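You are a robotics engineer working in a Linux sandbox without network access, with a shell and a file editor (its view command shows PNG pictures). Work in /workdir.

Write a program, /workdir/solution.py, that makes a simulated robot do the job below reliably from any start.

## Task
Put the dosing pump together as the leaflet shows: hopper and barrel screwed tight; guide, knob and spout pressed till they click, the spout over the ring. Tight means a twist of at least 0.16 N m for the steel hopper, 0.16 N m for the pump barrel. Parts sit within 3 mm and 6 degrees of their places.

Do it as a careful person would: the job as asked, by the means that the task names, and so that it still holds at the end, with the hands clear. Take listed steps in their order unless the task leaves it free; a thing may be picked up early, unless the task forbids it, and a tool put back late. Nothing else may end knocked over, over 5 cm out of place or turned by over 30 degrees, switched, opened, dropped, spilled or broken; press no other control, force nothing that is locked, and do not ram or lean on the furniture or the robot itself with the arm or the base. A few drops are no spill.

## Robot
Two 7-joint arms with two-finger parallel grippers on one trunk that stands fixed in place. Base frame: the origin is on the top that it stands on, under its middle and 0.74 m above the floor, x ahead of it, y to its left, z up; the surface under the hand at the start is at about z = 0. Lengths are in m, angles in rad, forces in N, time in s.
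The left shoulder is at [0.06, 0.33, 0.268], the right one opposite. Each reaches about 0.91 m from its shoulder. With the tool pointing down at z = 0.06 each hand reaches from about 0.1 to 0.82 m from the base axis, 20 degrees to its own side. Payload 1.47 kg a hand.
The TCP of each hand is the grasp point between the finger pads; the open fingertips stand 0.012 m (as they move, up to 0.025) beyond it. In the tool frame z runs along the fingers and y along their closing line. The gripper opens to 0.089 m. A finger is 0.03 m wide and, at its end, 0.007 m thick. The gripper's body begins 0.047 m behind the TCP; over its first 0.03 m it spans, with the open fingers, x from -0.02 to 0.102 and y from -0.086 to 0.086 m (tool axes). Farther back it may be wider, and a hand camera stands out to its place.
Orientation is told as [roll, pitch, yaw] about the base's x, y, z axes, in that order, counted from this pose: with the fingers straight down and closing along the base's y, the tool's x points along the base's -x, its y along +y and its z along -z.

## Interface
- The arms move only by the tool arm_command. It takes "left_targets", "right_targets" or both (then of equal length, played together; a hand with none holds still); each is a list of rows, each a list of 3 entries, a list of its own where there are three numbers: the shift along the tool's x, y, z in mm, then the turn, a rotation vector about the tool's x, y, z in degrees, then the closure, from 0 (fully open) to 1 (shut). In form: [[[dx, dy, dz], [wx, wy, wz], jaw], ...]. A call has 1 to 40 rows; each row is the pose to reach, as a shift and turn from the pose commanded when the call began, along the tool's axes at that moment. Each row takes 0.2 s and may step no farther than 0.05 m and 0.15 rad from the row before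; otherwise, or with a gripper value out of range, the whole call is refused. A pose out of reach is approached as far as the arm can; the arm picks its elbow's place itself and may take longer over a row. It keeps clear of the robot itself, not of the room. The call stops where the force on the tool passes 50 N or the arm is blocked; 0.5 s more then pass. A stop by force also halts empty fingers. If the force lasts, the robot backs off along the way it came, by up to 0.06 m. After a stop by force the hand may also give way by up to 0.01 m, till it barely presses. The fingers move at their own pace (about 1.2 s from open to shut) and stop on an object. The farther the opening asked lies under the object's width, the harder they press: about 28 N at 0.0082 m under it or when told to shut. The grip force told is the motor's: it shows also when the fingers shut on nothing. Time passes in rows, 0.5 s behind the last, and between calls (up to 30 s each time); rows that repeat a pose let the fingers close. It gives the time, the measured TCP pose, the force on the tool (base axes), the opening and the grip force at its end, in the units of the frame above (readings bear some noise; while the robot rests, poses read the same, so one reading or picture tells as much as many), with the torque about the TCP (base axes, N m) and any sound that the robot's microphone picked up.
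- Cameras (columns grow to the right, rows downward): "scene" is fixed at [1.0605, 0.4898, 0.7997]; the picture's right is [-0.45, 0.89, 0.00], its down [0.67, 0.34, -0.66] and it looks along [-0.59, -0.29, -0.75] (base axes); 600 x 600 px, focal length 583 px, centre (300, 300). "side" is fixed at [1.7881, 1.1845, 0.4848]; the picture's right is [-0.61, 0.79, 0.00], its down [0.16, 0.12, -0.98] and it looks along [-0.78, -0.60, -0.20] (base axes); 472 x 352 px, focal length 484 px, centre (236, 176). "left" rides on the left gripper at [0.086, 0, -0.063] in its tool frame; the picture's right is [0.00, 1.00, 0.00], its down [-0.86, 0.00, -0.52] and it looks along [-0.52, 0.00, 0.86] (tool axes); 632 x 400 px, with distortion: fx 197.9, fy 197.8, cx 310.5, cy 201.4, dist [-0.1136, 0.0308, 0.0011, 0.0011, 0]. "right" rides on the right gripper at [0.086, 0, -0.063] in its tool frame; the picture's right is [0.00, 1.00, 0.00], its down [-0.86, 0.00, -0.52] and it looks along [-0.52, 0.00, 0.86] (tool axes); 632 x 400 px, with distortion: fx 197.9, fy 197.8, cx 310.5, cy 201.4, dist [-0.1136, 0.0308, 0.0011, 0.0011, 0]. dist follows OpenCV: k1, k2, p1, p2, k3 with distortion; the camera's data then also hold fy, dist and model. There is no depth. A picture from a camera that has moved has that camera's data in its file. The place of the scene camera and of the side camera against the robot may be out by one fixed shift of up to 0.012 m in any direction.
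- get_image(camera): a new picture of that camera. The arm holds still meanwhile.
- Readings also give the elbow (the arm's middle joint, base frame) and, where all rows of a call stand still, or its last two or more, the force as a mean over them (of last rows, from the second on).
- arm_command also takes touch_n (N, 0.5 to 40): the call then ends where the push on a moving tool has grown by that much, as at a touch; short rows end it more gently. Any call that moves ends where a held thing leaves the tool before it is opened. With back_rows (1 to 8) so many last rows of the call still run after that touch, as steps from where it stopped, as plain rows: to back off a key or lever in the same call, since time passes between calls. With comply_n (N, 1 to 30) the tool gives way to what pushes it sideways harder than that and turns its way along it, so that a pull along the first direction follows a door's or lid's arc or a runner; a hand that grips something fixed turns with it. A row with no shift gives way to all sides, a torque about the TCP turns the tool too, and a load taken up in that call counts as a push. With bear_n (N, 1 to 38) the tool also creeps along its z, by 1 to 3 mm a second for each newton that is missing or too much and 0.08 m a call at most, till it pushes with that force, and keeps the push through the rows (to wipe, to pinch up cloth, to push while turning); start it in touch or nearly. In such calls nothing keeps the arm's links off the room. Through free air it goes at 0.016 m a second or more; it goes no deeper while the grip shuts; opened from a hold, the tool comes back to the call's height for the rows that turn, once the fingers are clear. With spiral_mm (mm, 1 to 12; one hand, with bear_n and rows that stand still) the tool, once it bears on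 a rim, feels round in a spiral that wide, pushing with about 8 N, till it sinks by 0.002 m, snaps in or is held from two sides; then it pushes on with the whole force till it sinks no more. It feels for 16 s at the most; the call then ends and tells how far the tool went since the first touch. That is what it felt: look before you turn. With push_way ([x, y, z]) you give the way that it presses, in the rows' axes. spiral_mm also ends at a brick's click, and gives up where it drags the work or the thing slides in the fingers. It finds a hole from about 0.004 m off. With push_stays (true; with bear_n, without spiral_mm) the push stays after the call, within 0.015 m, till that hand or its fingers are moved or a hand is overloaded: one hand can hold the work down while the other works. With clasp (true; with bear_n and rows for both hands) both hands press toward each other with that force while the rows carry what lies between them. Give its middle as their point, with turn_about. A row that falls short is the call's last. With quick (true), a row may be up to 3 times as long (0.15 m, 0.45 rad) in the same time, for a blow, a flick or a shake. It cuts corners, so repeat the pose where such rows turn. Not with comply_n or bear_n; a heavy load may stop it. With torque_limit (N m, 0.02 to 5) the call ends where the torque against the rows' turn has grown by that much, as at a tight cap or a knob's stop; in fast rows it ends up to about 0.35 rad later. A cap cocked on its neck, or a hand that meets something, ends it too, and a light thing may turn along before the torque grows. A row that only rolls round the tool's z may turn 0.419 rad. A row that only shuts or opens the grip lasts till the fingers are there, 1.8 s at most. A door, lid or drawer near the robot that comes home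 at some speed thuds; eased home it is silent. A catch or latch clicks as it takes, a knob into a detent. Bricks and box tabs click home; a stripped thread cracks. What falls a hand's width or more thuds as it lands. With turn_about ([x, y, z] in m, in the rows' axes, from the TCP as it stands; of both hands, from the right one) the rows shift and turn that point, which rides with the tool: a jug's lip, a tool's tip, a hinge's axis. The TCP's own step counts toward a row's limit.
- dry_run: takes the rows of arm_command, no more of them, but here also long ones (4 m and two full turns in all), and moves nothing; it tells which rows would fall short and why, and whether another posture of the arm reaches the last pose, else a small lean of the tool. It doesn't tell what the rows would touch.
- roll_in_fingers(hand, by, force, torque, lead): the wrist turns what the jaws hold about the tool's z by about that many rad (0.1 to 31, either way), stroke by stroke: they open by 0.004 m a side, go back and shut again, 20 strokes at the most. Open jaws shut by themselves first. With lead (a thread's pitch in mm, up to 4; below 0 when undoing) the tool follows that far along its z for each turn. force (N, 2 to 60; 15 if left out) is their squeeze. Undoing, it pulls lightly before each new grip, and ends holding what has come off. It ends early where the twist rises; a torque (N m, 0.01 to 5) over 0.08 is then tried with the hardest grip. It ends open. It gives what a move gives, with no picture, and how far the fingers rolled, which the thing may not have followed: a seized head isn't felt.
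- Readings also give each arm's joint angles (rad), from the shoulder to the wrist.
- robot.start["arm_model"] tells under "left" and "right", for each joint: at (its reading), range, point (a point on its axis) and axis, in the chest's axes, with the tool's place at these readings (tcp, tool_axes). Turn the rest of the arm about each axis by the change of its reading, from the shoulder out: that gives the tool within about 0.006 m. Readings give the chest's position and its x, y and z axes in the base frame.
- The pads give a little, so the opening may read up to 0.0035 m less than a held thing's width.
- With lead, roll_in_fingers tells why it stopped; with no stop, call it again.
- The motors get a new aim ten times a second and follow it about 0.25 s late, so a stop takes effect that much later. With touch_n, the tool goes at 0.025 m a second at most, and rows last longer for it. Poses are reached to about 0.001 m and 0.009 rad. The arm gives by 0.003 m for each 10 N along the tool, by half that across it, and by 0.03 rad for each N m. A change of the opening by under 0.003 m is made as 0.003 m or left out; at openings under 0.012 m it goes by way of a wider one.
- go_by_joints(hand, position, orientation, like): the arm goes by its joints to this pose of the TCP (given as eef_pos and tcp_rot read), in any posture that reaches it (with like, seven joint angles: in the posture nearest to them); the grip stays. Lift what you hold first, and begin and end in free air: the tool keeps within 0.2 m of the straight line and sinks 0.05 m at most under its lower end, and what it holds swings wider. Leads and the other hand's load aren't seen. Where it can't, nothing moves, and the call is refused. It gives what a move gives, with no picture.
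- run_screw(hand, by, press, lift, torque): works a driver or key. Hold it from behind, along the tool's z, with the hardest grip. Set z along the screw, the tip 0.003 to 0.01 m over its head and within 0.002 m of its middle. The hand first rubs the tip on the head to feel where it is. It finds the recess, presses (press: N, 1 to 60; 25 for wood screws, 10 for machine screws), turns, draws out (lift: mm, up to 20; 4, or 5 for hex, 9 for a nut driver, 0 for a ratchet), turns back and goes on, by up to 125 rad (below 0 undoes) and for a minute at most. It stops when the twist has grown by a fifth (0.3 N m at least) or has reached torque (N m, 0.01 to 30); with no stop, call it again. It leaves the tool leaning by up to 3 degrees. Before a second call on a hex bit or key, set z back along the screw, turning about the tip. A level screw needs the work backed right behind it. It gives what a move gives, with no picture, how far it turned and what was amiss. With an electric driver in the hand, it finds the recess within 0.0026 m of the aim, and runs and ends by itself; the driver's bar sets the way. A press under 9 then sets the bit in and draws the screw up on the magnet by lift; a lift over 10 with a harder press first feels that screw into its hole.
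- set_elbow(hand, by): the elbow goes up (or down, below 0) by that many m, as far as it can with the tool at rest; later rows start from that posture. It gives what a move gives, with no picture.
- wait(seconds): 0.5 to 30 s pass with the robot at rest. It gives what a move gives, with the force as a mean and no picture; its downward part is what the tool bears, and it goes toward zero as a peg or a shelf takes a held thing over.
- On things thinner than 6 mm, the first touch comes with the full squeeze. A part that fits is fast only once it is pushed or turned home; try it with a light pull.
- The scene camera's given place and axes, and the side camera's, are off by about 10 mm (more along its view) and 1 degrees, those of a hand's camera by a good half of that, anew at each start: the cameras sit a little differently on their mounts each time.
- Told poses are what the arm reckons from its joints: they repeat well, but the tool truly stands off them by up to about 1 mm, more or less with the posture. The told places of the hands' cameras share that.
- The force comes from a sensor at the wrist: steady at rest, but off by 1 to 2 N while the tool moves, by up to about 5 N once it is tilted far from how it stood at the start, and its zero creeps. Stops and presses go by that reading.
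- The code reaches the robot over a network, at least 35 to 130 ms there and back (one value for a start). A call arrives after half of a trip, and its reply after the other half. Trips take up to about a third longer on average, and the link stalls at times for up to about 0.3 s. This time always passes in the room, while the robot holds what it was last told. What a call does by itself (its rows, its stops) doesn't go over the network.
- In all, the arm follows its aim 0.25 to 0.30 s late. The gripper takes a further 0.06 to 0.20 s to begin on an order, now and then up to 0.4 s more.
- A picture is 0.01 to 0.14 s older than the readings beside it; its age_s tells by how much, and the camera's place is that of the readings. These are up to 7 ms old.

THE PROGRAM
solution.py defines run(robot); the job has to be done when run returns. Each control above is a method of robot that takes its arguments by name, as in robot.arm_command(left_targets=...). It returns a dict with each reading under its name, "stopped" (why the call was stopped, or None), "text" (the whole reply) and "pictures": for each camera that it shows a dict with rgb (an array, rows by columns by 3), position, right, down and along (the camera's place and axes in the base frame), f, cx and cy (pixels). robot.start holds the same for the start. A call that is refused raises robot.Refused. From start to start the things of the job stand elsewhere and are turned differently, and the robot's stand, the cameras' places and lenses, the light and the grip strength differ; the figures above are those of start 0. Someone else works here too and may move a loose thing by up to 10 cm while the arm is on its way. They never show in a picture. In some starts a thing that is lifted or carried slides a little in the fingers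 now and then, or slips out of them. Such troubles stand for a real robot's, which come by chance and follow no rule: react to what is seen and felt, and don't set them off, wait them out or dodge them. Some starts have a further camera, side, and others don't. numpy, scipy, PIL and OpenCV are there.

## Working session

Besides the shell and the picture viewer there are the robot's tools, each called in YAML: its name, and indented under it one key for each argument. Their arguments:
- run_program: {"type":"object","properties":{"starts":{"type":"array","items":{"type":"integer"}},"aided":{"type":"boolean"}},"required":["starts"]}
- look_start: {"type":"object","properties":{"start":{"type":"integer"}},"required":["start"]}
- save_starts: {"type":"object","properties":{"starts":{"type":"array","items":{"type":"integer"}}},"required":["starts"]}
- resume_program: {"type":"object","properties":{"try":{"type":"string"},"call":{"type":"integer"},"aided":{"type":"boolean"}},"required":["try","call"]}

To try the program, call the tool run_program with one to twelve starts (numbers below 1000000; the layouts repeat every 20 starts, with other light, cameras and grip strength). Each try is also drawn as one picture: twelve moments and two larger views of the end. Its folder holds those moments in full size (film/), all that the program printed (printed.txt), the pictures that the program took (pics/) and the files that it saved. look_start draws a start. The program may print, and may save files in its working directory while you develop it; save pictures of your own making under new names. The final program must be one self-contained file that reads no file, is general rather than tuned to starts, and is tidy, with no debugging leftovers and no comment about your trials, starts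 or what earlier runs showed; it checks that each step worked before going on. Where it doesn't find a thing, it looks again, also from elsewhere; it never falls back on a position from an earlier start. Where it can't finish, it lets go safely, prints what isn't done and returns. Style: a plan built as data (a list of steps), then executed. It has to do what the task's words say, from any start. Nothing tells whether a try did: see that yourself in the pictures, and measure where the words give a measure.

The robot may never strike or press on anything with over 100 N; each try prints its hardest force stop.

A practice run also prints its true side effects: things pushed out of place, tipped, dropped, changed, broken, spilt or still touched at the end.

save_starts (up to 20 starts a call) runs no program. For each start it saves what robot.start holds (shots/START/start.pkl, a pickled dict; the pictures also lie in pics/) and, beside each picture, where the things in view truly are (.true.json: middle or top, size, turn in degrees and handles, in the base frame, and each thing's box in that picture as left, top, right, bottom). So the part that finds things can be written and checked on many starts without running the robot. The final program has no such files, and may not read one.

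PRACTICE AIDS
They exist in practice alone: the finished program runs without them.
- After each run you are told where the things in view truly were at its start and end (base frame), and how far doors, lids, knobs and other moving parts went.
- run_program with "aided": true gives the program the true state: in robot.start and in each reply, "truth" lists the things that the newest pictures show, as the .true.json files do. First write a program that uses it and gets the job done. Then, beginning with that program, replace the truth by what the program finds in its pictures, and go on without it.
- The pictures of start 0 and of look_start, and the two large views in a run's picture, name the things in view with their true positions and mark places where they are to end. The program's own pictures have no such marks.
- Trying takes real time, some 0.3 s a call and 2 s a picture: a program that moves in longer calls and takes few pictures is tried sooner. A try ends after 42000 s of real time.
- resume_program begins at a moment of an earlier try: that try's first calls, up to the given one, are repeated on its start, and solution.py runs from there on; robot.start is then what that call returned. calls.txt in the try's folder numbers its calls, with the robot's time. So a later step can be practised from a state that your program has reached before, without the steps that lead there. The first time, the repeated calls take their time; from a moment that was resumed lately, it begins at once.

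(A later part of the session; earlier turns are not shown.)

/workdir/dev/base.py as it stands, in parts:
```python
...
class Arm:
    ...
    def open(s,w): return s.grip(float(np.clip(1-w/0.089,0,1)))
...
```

View /workdir/view/h005.png

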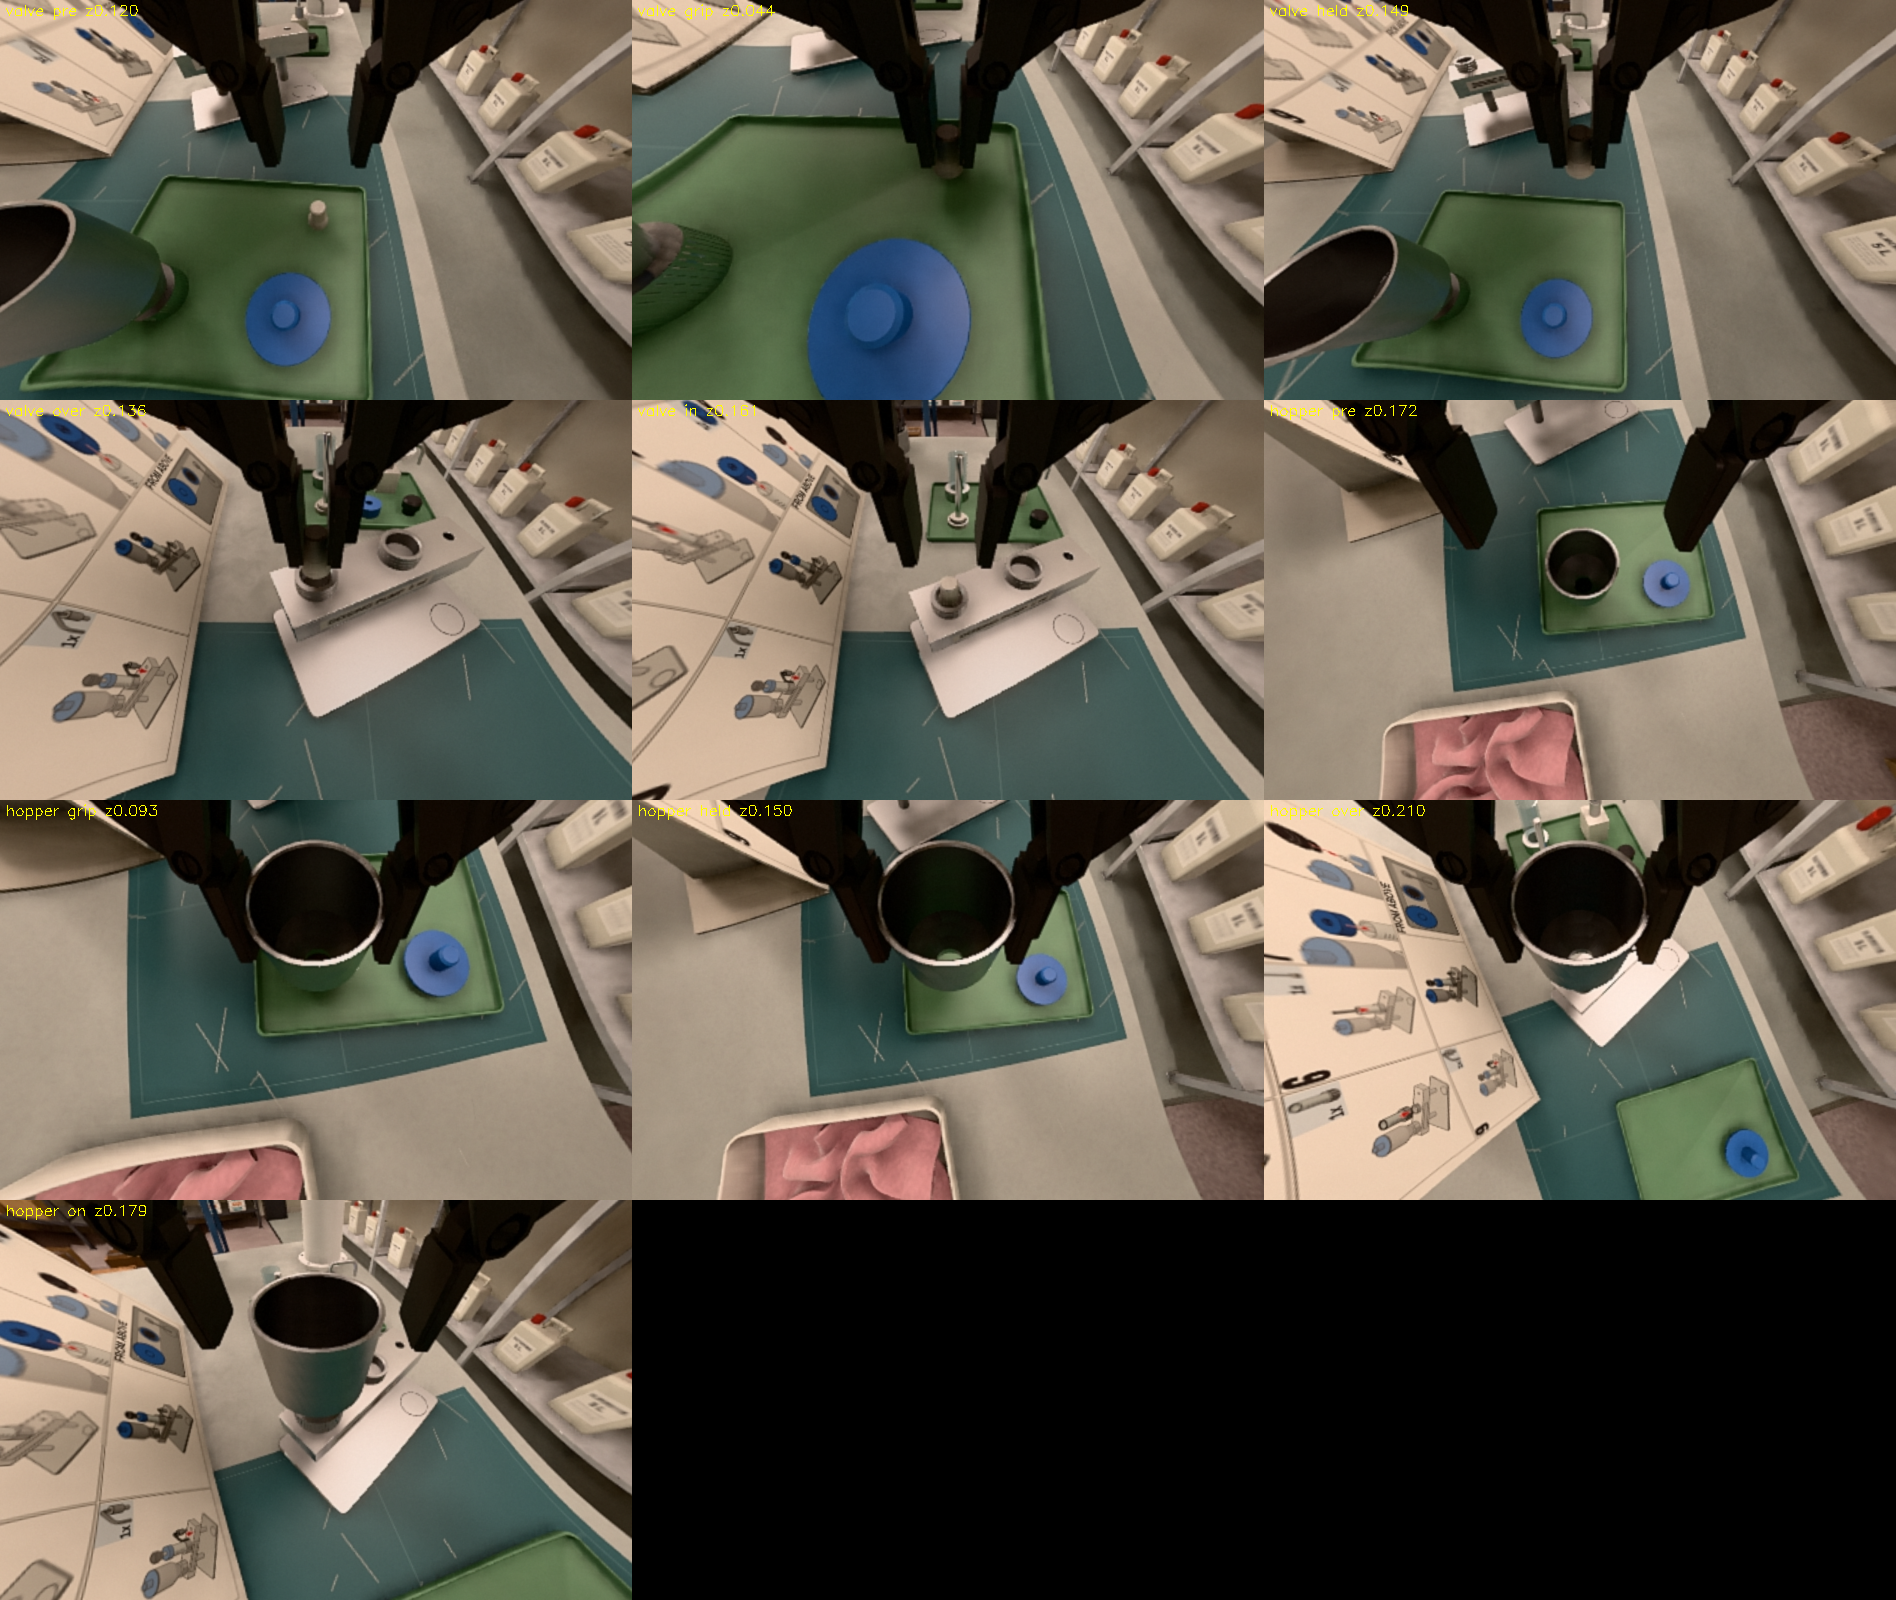

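View /workdir/view/h008.png

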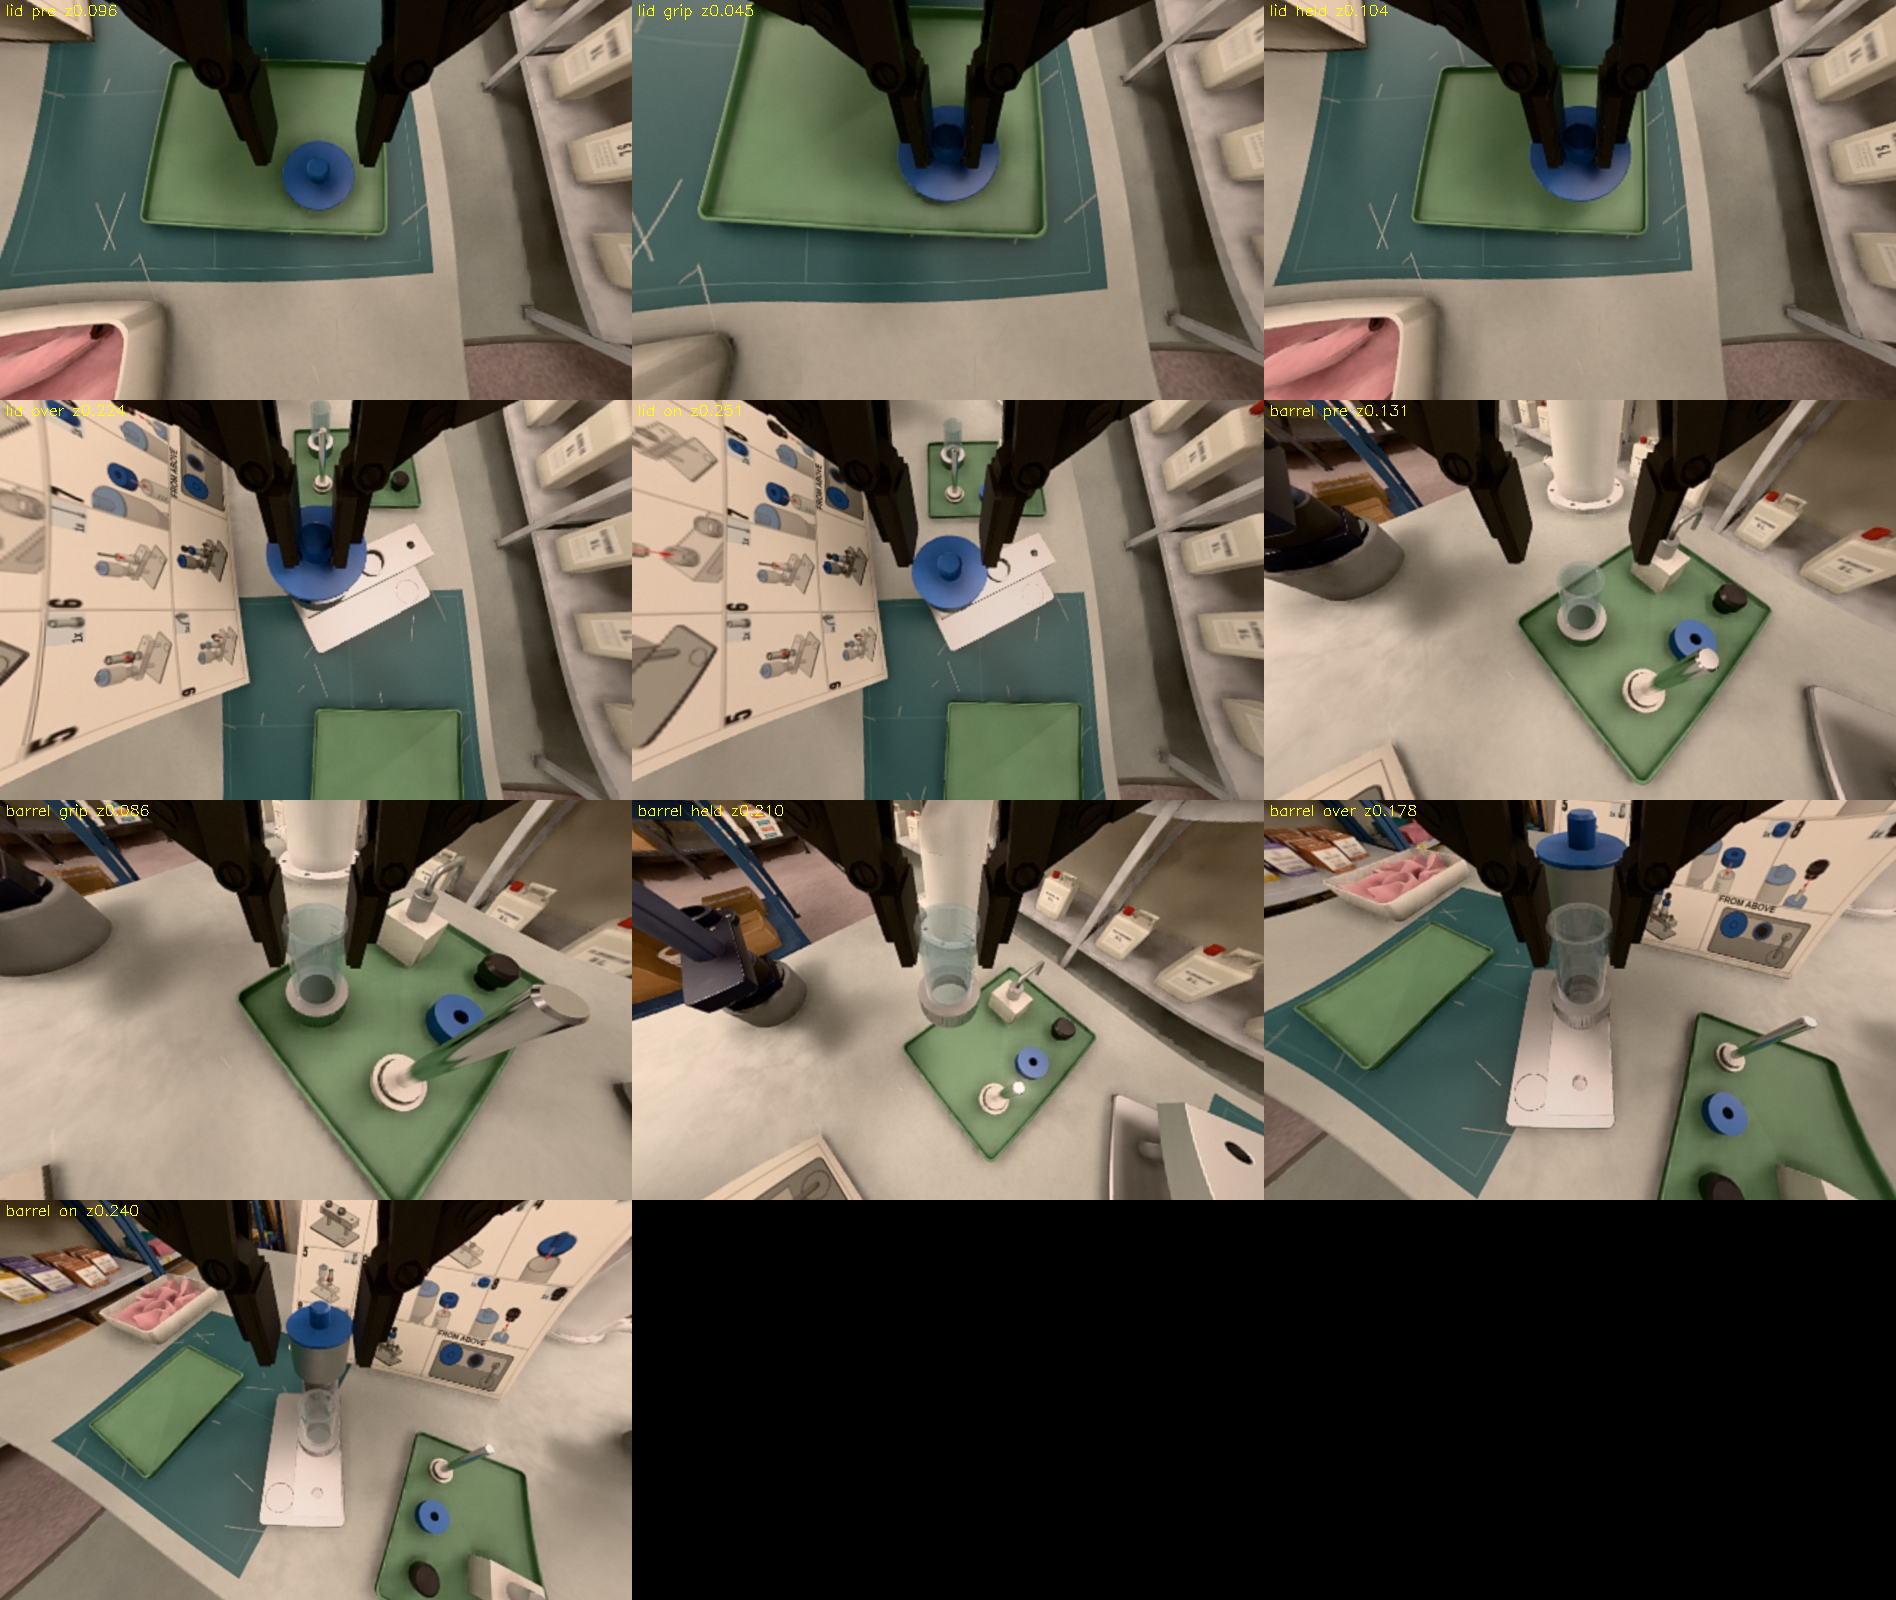

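View /workdir/view/h009.png

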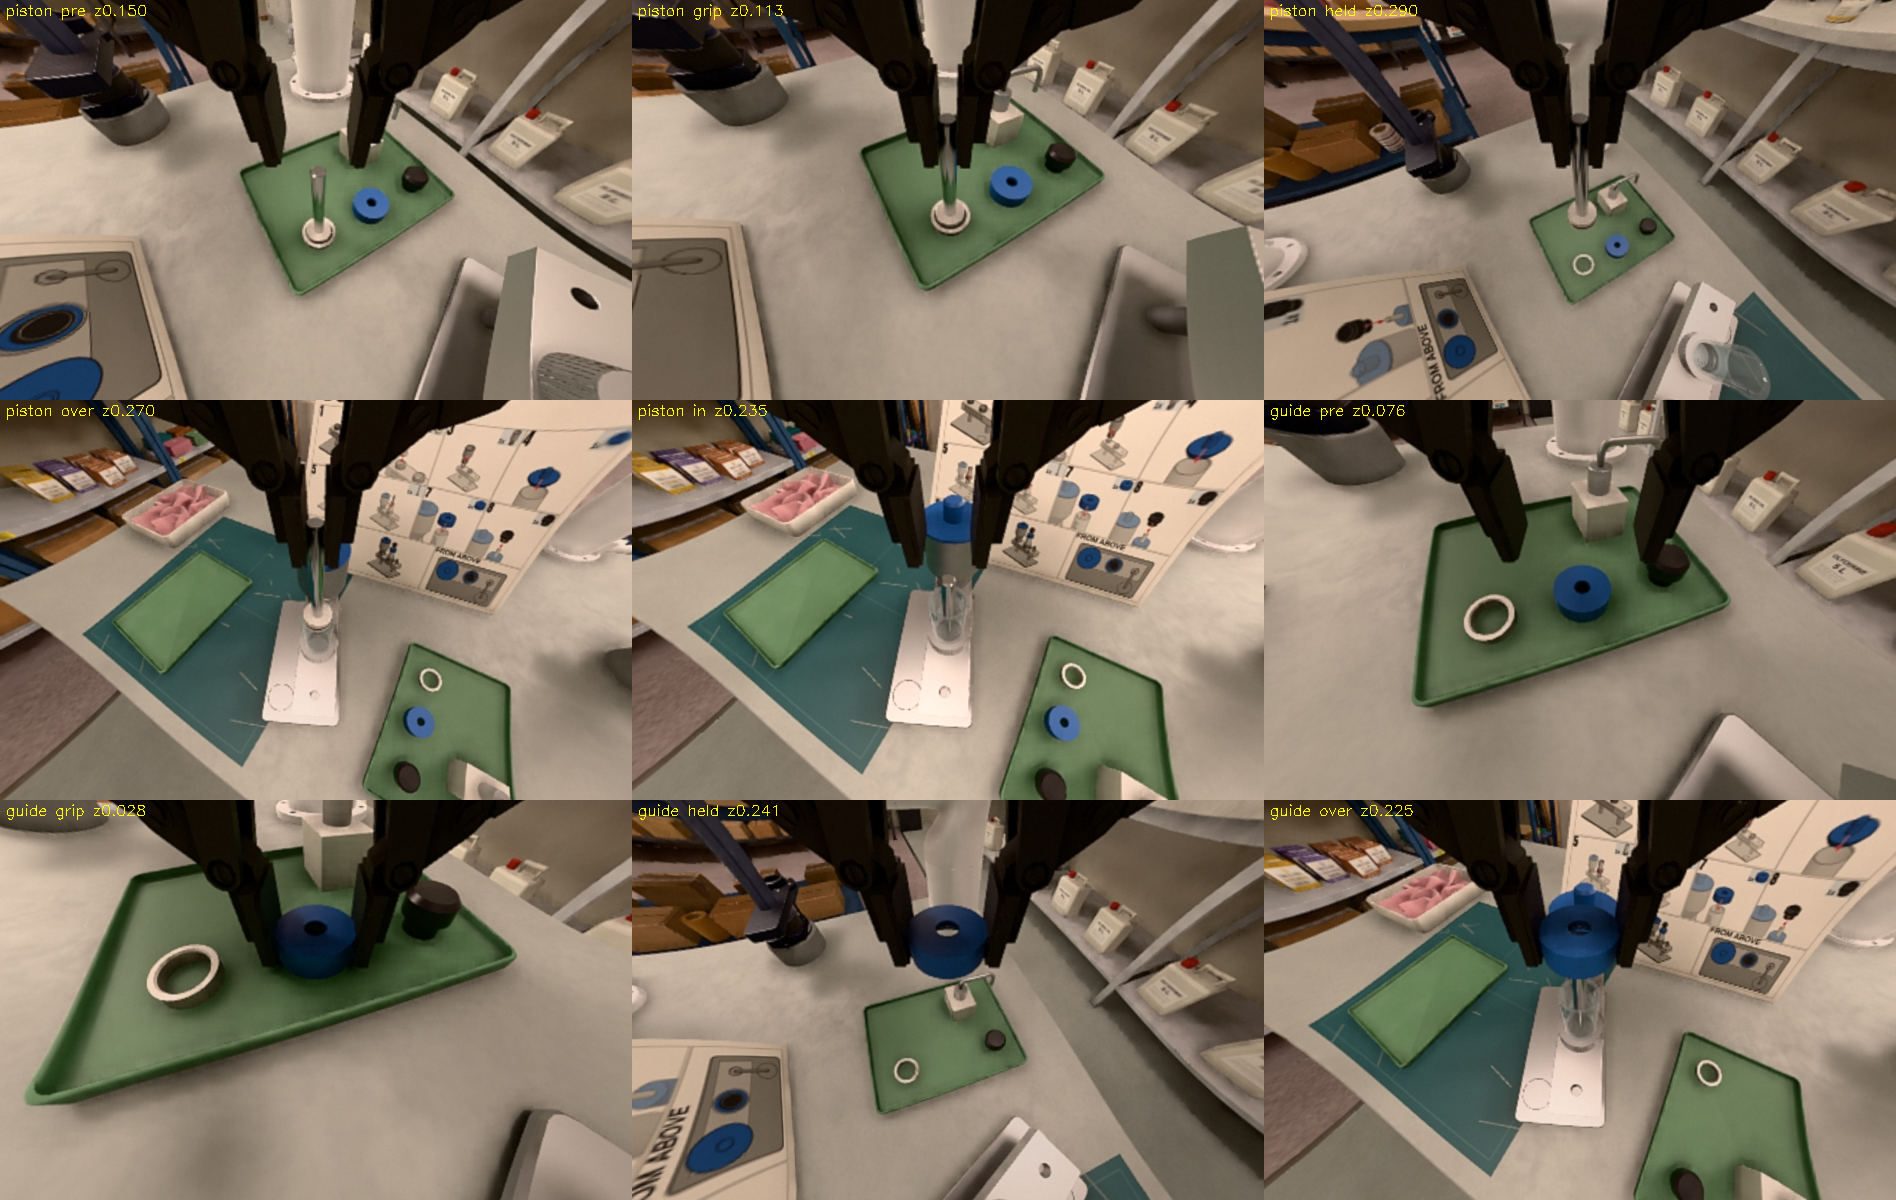

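View /workdir/view/h011.png

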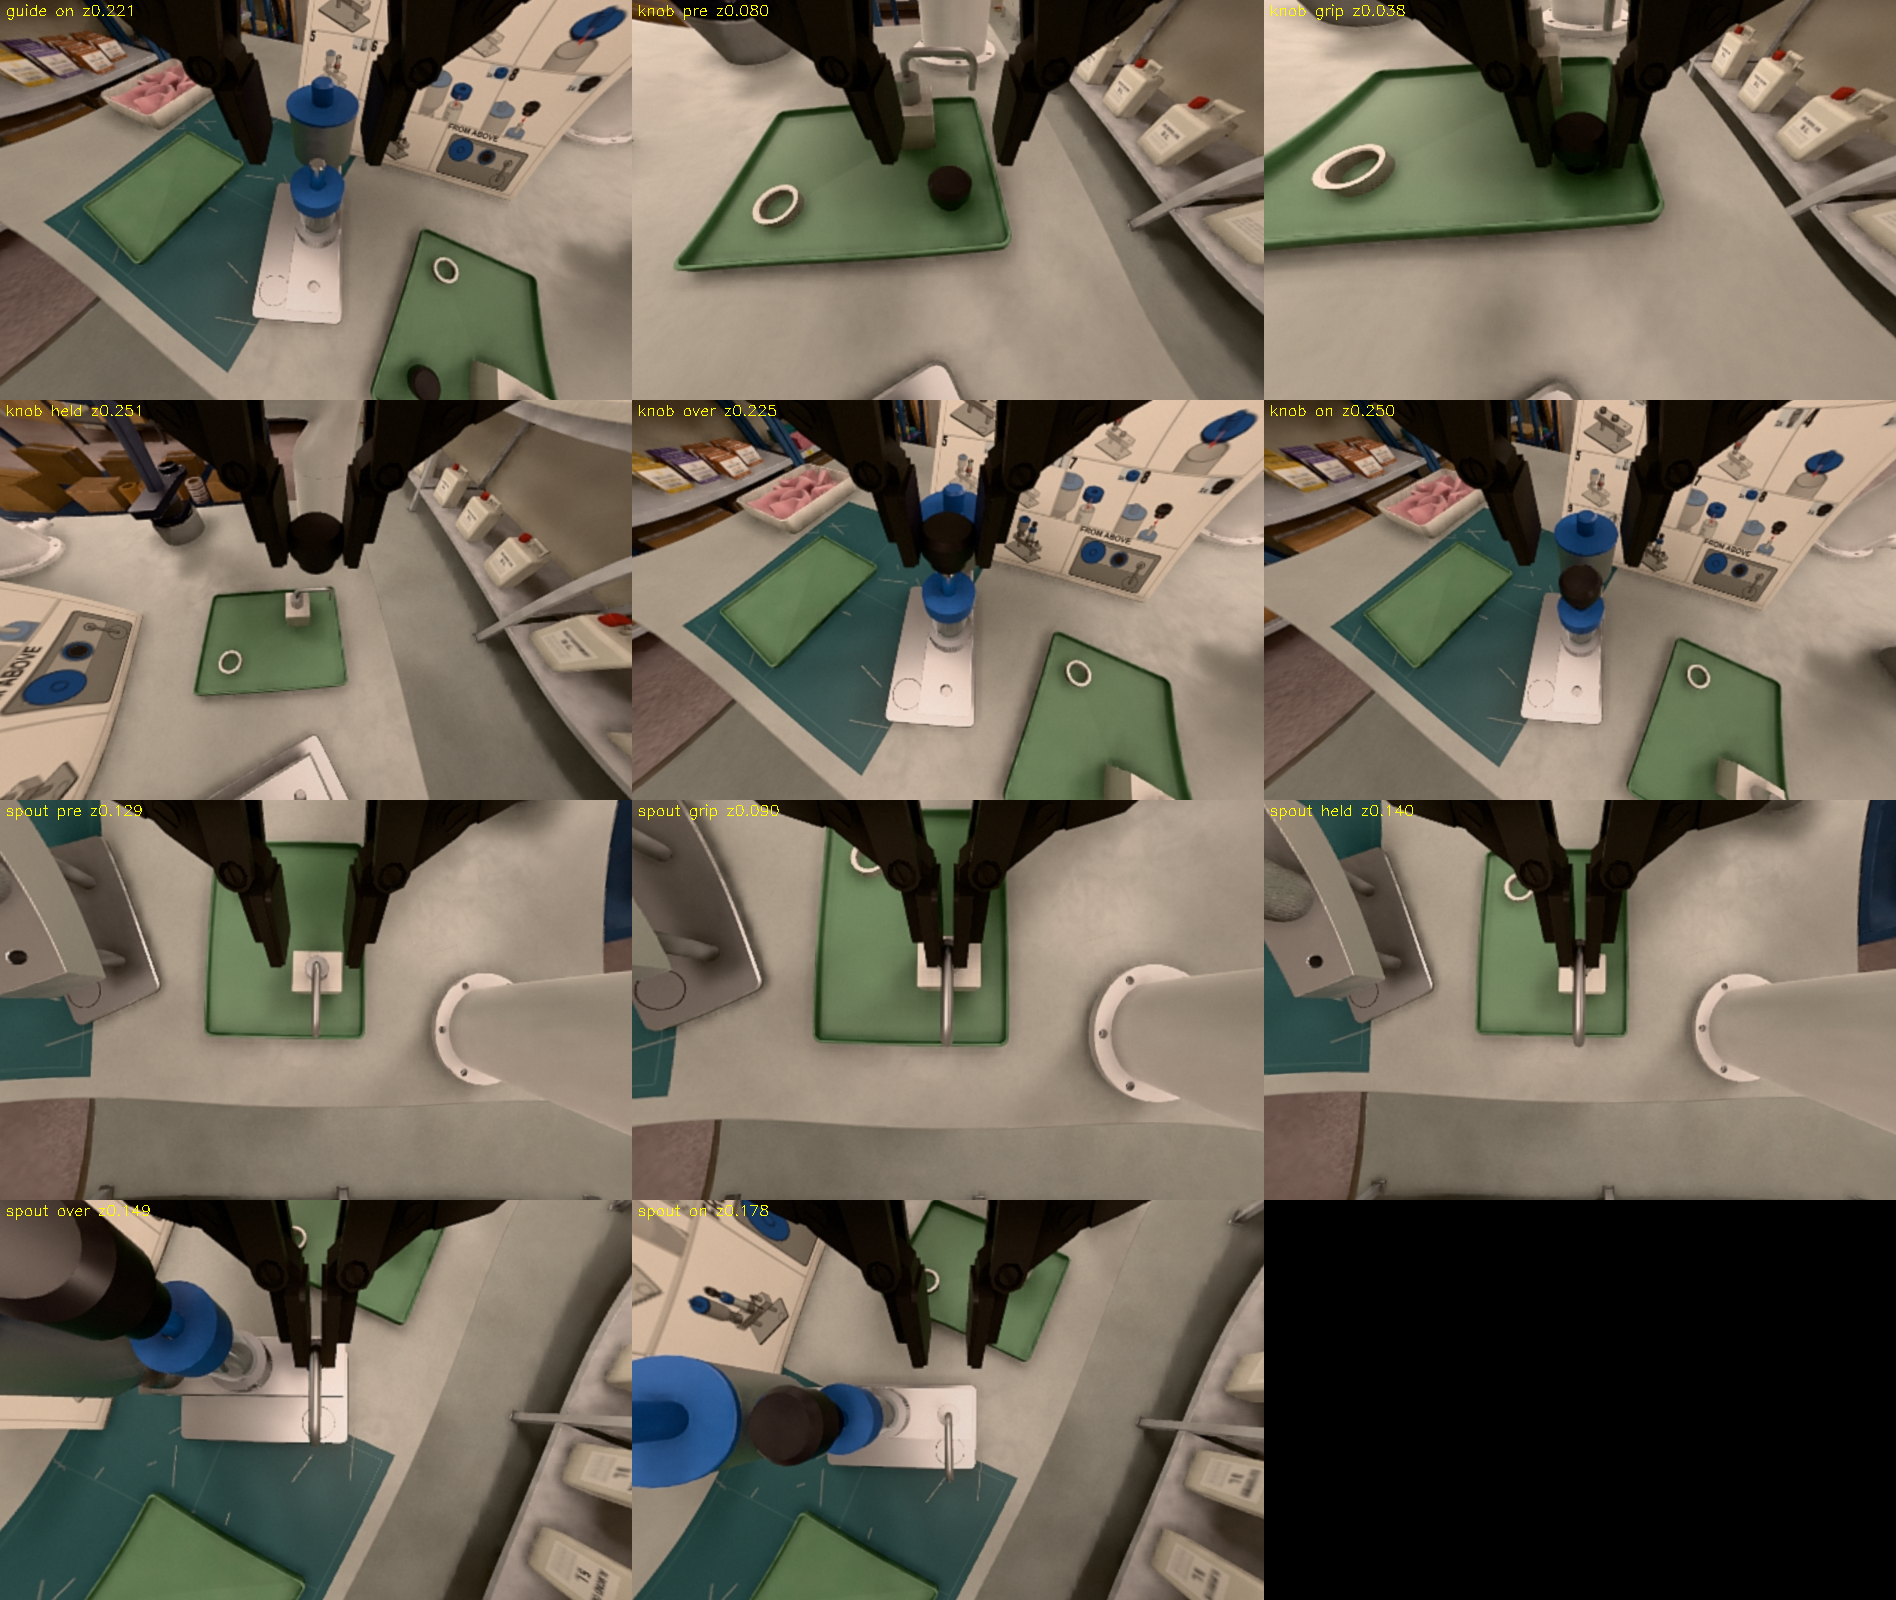

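```bash
cd /workdir; for r in 005 008 009 011; do grep -E '\] *$' runs/${r}_start4/printed.txt | grep -v TRUE | grep -v "heard" | sed -E 's/ F .* w / w /' | cut -c1-190 | head -12; done; python3 - <<'E'
import pickle,json,numpy as np,glob
s=pickle.load(open('shots/0/start.pkl','rb')); print(s.keys()); print(s['arm_model']['left'])
for n in range(20):
    if n==9: continue
    T={}
    for f in glob.glob(f'shots/{n}/pics/*.true.json'):
        t=json.load(open(f)); t=t['things'] if isinstance(t,dict) else t
        for x in t: T[x['name']]=x
    B=T['dosing pump base']; L=T['dosing pump leaflet']; P=T['washed pump tray']; H=T['washed hopper tray']
    s=pickle.load(open(f'shots/{n}/start.pkl','rb'))
    print(n,B['centre'],B['yaw'],B['foot_top_z'],'L',L['centre'][:2],L['yaw'],'P',P['centre'][:2],P['yaw'],'H',H['centre'][:2],H['yaw'],s['left_eef_pos'],s['right_eef_pos'],list(s['pictures']))
E
```

```text
at valve t 13.9 p [0.7357, 0.3172, 0.0445] r [-0.002, 0.0, 3.122] w 0.0355 0.2   [-0.08, 0.94, 0.15, 1.18, -0.14, 1.04, 0.07]
over t 21.3 p [0.5233, 0.1576, 0.1359] r [0.0, -0.002, 3.122] w 0.0129 28.1   [0.05, 0.2, 0.32, 2.08, -0.08, 0.87, 0.4]
over hopper t 28.3 p [0.801, 0.1913, 0.172] r [0.002, 0.396, 2.957] w 0.0889 0.1   [0.04, 0.8, 0.23, 1.2, -0.23, 0.77, 0.11]
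at hopper t 29.5 p [0.8006, 0.1906, 0.093] r [0.0, 0.399, 2.957] w 0.0889 0.1   [0.05, 0.89, 0.2, 1.27, -0.25, 0.6, 0.14]
over t 36.5 p [0.5224, 0.1575, 0.2102] r [-0.002, 0.4, 2.784] w 0.0585 26.5   [-0.01, -0.14, 0.37, 2.39, 0.1, 0.48, -0.07]
upright t 42.6 p [0.5218, 0.1568, 0.179] r [-0.002, 0.0, 2.785] w 0.0889 0.1   [-0.01, 0.14, 0.38, 2.03, -0.06, 0.98, 0.05]
at lid t 141.1 p [0.8077, 0.2953, 0.0453] r [-0.002, 0.403, 3.091] w 0.0445 0.0   [-0.08, 0.95, 0.17, 1.31, -0.25, 0.5, 0.14]
high t 155.8 p [0.2449, 0.1694, 0.2508] r [-0.004, 0.005, 2.43] w 0.0542 0.1   [0.41, -0.87, 0.23, 2.65, 0.18, 1.35, -0.19]
at barrel t 158.0 p [0.2448, 0.1702, 0.086] r [0.002, -0.002, 2.431] w 0.0542 0.0   [0.45, -0.58, 0.33, 3.0, 0.28, 0.73, -0.19]
lift t 160.8 p [0.2447, 0.1702, 0.2096] r [0.002, -0.002, 2.431] w 0.0312 28.1   [0.43, -0.85, 0.24, 2.75, 0.19, 1.23, -0.18]
over t 168.5 p [0.4935, 0.2216, 0.1778] r [-0.002, -0.002, -1.15] w 0.0312 28.6   [-0.4, -0.02, 0.64, 2.21, 0.02, 0.95, 2.22]
at piston t 274.8 p [0.3246, 0.1696, 0.1137] r [0.002, -0.009, 2.604] w 0.0343 0.0   [0.42, -0.36, 0.13, 2.76, 0.07, 0.75, -0.05]
high t 371.7 p [0.2485, 0.2633, 0.1838] r [-0.012, 0.529, -1.574] w 0.03 0.1   [0.11, -0.79, 0.61, 2.76, -0.03, 1.35, 2.09]
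at t 382.7 p [0.2497, 0.2629, 0.0901] r [0.005, 0.517, -1.572] w 0.03 0.1   [0.05, -0.58, 0.77, 2.92, -0.02, 0.99, 2.24]
high t 390.9 p [0.4584, 0.2691, 0.2893] r [0.0, 0.522, -2.718] w 0.0062 27.8   [0.16, -0.56, 0.12, 2.53, -0.37, 0.79, 0.91]
over t 394.6 p [0.4599, 0.269, 0.1489] r [0.0, 0.518, -2.72] w 0.0062 27.2   [-0.07, -0.3, 0.27, 2.74, -0.69, 0.35, 1.24]
dict_keys(['stopped', 'text', 'clock', 'left_eef_pos', 'left_tcp_rot', 'left_contact_force', 'left_wrist_torque', 'left_grip_width', 'left_finger_force', 'left_joint angles', 'left_elbow', 'right_eef_pos', 'right_tcp_rot', 'right_contact_force', 'right_wrist_torque', 'right_grip_width', 'right_finger_force', 'right_joint angles', 'right_elbow', 'chest position', 'chest axes', 'pictures', 'arm_model'])
{'at': [-0.64193, -0.3447, 0.10175, 2.20191, 0.03595, 1.28369, 2.5871], 'range': [[-3.05433, 3.05433], [-2.02458, 2.05949], [-3.05433, 3.05433], [-0.05236, 3.15905], [-3.05433, 3.05433], [-1.65806, 3.10669], [-3.05433, 3.05433]], 'point': [[0.06, 0.33, 0.0], [0.06, 0.33, 0.0], [-0.0193, 0.2707, 0.2758], [0.0233, 0.2959, 0.2935], [0.3223, 0.4785, 0.2705], [0.3223, 0.4785, 0.2705], [0.3868, 0.5186, 0.1734]], 'axis': [[0.0, 0.0, -1.0], [-0.5987, 0.801, 0.0], [0.2706, 0.2023, -0.9412], [-0.519, 0.8541, 0.0343], [-0.8143, -0.5062, 0.2839], [-0.528, 0.8493, -0.0001], [0.0006, 0.0005, 1.0]], 'slides': [False, False, False, False, False, False, False], 'tcp': [0.3867, 0.5185, 0.0236], 'tool_axes': [[-1.0, -0.0016, 0.0006], [-0.0016, 1.0, -0.0005], [-0.0006, -0.0005, -1.0]]}Traceback (most recent call last):
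  File "<stdin>", line 9, in <module>
KeyError: 'dosing pump leaflet'
```

```bash
cd /workdir; python3 - <<'E'
import pickle,json,numpy as np,glob
for n in range(20):
    if n==9: continue
    T={}
    for f in glob.glob(f'shots/{n}/pics/*.true.json'):
        t=json.load(open(f)); t=t['things'] if isinstance(t,dict) else t
        for x in t: T[x['name']]=x
    B=T['dosing pump base']; L=T.get('dosing pump leaflet',dict(centre=[0,0],yaw=0)); P=T['washed pump tray']; H=T['washed hopper tray']
    s=pickle.load(open(f'shots/{n}/start.pkl','rb'))
    print(n,B['centre'],B['yaw'],B['foot_top_z'],'L',L['centre'][:2],L['yaw'],'P',P['centre'][:2],P['yaw'],'H',H['centre'][:2],H['yaw'],s['left_eef_pos'],s['right_eef_pos'],len(s['pictures']),s['chest position'])
print(T.keys())
for k in T: print(T[k])
E
```

```text
Traceback (most recent call last):
  File "<stdin>", line 8, in <module>
KeyError: 'washed hopper tray'
```

```bash
cd /workdir; python3 - <<'E'
import pickle,json,numpy as np,glob
D=dict(centre=[0,0],yaw=0)
for n in range(20):
    if n==9: continue
    T={}
    for f in glob.glob(f'shots/{n}/pics/*.true.json'):
        t=json.load(open(f)); t=t['things'] if isinstance(t,dict) else t
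        for x in t: T[x['name']]=x
    B=T['dosing pump base']; L=T.get('dosing pump leaflet',D); P=T.get('washed pump tray',D); H=T.get('washed hopper tray',D)
    s=pickle.load(open(f'shots/{n}/start.pkl','rb'))
    print(n,B['centre'],B['yaw'],B['foot_top_z'],'L',L['centre'][:2],L['yaw'],'P',P['centre'][:2],P['yaw'],'H',H['centre'][:2],H['yaw'],s['left_eef_pos'],s['right_eef_pos'],len(s['pictures']),s['chest position'])
print(T.keys())
for k in T: print(T[k])
E
```

```text
0 [0.517, 0.175, 0.045] 13.0 [0.0, 0.09] L [0, 0] 0 P [0.285, 0.23] 180.0 H [0, 0] 0 [0.3869, 0.5183, 0.2915] [0.3181, 0.0365, 0.3831] 4 [0.0001, -0.0001, 0.268]
1 [0.491, 0.206, 0.045] -104.0 [0.0, 0.09] L [0.525, -0.097] 171.0 P [0.285, 0.23] 180.0 H [0, 0] 0 [0.3405, 0.3133, 0.3776] [0.4628, -0.0008, 0.3073] 4 [0.0, 0.0, 0.2681]
2 [0.506, 0.285, 0.045] 144.0 [0.0, 0.09] L [0.414, -0.06] 174.0 P [0.285, 0.23] 180.0 H [0, 0] 0 [0.4183, 0.486, 0.2853] [0.3873, 0.0592, 0.3608] 4 [0.0001, 0.0001, 0.268]
3 [0.539, 0.261, 0.045] 80.0 [0.0, 0.09] L [0.616, -0.08] 170.0 P [0.285, 0.23] 180.0 H [0, 0] 0 [0.3322, 0.3217, 0.35] [0.3876, 0.0544, 0.3459] 4 [-0.0001, -0.0, 0.268]
4 [0.516, 0.222, 0.045] 114.0 [0.0, 0.09] L [0.45, -0.075] -172.0 P [0.285, 0.23] 180.0 H [0, 0] 0 [0.3947, 0.527, 0.3054] [0.3914, 0.0202, 0.3742] 4 [0.0001, -0.0, 0.2679]
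5 [0.503, 0.235, 0.045] -111.0 [0.0, 0.09] L [0.473, -0.084] 178.0 P [0.286, 0.215] -177.0 H [0, 0] 0 [0.3942, 0.3903, 0.3487] [0.4615, 0.0385, 0.3454] 4 [0.0, 0.0, 0.2678]
6 [0.561, 0.224, 0.045] -102.0 [0.0, 0.09] L [0.464, -0.112] -176.0 P [0.286, 0.216] -172.0 H [0, 0] 0 [0.3676, 0.4585, 0.3764] [0.4621, -0.0311, 0.3644] 4 [-0.0001, 0.0, 0.2679]
7 [0.561, 0.207, 0.045] 116.0 [0.0, 0.09] L [0.4, -0.063] 173.0 P [0.293, 0.228] 179.0 H [0, 0] 0 [0.4019, 0.4985, 0.3081] [0.3904, 0.0222, 0.373] 4 [-0.0001, -0.0001, 0.2681]
8 [0.449, 0.204, 0.045] 4.0 [0.0, 0.09] L [0.564, -0.095] 175.0 P [0.235, 0.23] 180.0 H [0.682, 0.244] -165.0 [0.3774, 0.3975, 0.3168] [0.4939, 0.0036, 0.3183] 4 [0.0001, 0.0001, 0.268]
10 [0.515, 0.254, 0.045] 64.0 [0.0, 0.09] L [0.555, -0.049] -177.0 P [0.288, 0.213] -176.0 H [0, 0] 0 [0.3106, 0.428, 0.3847] [0.4623, 0.017, 0.3549] 4 [0.0, 0.0, 0.2681]
11 [0.549, 0.169, 0.045] -69.0 [0.0, 0.09] L [0.583, -0.085] 176.0 P [0.285, 0.221] -175.0 H [0, 0] 0 [0.3923, 0.3399, 0.3669] [0.4617, 0.0322, 0.3049] 4 [0.0, 0.0001, 0.2681]
12 [0.492, 0.211, 0.045] -53.0 [0.0, 0.09] L [0.591, -0.095] -169.0 P [0.285, 0.23] 180.0 H [0, 0] 0 [0.372, 0.5216, 0.3199] [0.3184, 0.0356, 0.366] 4 [-0.0001, -0.0, 0.2679]
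13 [0.526, 0.22, 0.045] -22.0 [0.0, 0.09] L [0.643, -0.037] 168.0 P [0.299, 0.227] -177.0 H [0, 0] 0 [0.3219, 0.422, 0.3795] [0.3906, 0.0324, 0.2869] 4 [-0.0001, -0.0001, 0.2679]
14 [0.517, 0.195, 0.045] -59.0 [0.0, 0.09] L [0.456, -0.073] -178.0 P [0.285, 0.221] -175.0 H [0, 0] 0 [0.3263, 0.3282, 0.3689] [0.463, -0.0123, 0.367] 4 [-0.0, -0.0001, 0.2679]
15 [0.495, 0.245, 0.045] 55.0 [0.0, 0.09] L [0.46, -0.045] -170.0 P [0.285, 0.23] 180.0 H [0, 0] 0 [0.3155, 0.4214, 0.3818] [0.3901, 0.0364, 0.3501] 4 [-0.0001, 0.0, 0.2678]
16 [0.556, 0.172, 0.045] 86.0 [0.0, 0.09] L [0.446, -0.068] -173.0 P [0.285, 0.23] 180.0 H [0, 0] 0 [0.43, 0.477, 0.3201] [0.3896, 0.0408, 0.3422] 4 [-0.0, 0.0002, 0.2681]
17 [0.528, 0.245, 0.045] 87.0 [0.0, 0.09] L [0.526, -0.082] 177.0 P [0.285, 0.23] 180.0 H [0, 0] 0 [0.3686, 0.3684, 0.3194] [0.3853, 0.0665, 0.3302] 4 [0.0, -0.0, 0.2681]
18 [0.48, 0.183, 0.045] 91.0 [0.0, 0.09] L [0.461, -0.098] 166.0 P [0.285, 0.23] 180.0 H [0, 0] 0 [0.3669, 0.421, 0.3174] [0.3891, 0.0416, 0.2856] 4 [0.0, -0.0001, 0.2679]
19 [0.537, 0.191, 0.045] 67.0 [0.0, 0.09] L [0.541, -0.104] 163.0 P [0.285, 0.23] 180.0 H [0, 0] 0 [0.4095, 0.4686, 0.3334] [0.4623, 0.0075, 0.3387] 4 [0.0001, -0.0, 0.2681]
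dict_keys(['dosing pump base', 'inlet valve', 'pump piston', 'hopper lid', 'steel hopper', 'pump barrel', 'rod guide', 'piston knob', 'filling spout', 'dosing pump leaflet', 'washed pump tray'])
{'name': 'dosing pump base', 'centre': [0.537, 0.191, 0.045], 'size': [0.2, 0.11, 0.09], 'yaw': 67.0, 'tilt': 0, 'foot_top_z': [0.0, 0.09], 'box': [135, 157, 240, 227]}
{'name': 'inlet valve', 'centre': [0.697, 0.301, 0.018], 'size': [0.018, 0.018, 0.028], 'yaw': -168.0, 'tilt': 0, 'foot_top_z': [0.004, 0.032]}
{'name': 'pump piston', 'centre': [0.325, 0.17, 0.056], 'size': [0.025, 0.025, 0.104], 'yaw': 180.0, 'tilt': 0, 'foot_top_z': [0.004, 0.108], 'box': [98, 88, 158, 106]}
{'name': 'hopper lid', 'centre': [0.779, 0.302, 0.018], 'size': [0.061, 0.061, 0.028], 'yaw': -168.0, 'tilt': 0, 'foot_top_z': [0.004, 0.032], 'box': [246, 259, 266, 274]}
{'name': 'steel hopper', 'centre': [0.795, 0.198, 0.053], 'size': [0.059, 0.059, 0.098], 'yaw': -168.0, 'tilt': 0, 'foot_top_z': [0.004, 0.102]}
{'name': 'pump barrel', 'centre': [0.245, 0.17, 0.042], 'size': [0.044, 0.044, 0.075], 'yaw': 180.0, 'tilt': 0, 'foot_top_z': [0.004, 0.079], 'box': [61, 4, 149, 60]}
{'name': 'rod guide', 'centre': [0.327, 0.235, 0.012], 'size': [0.039, 0.039, 0.015], 'yaw': 180.0, 'tilt': 0, 'foot_top_z': [0.004, 0.019], 'box': [170, 83, 197, 108]}
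{'name': 'piston knob', 'centre': [0.327, 0.302, 0.016], 'size': [0.03, 0.03, 0.024], 'yaw': 180.0, 'tilt': 0, 'foot_top_z': [0.004, 0.028], 'box': [207, 82, 227, 103]}
{'name': 'filling spout', 'centre': [0.25, 0.298, 0.052], 'size': [0.019, 0.065, 0.054], 'yaw': 180.0, 'tilt': 1, 'foot_top_z': [0.024, 0.08], 'box': [167, 26, 217, 47]}
{'name': 'dosing pump leaflet', 'centre': [0.541, -0.104, 0.133], 'size': [0.42, 0.193, 0.265], 'yaw': 163.0, 'tilt': 0, 'foot_top_z': [0.0, 0.265], 'box': [-1407, -127, 146, 690]}
{'name': 'washed pump tray', 'centre': [0.285, 0.23, 0.02], 'size': [0.17, 0.22, 0.039], 'yaw': 180.0, 'tilt': 0, 'foot_top_z': [0.0, 0.039], 'box': [78, -6, 248, 124]}
```

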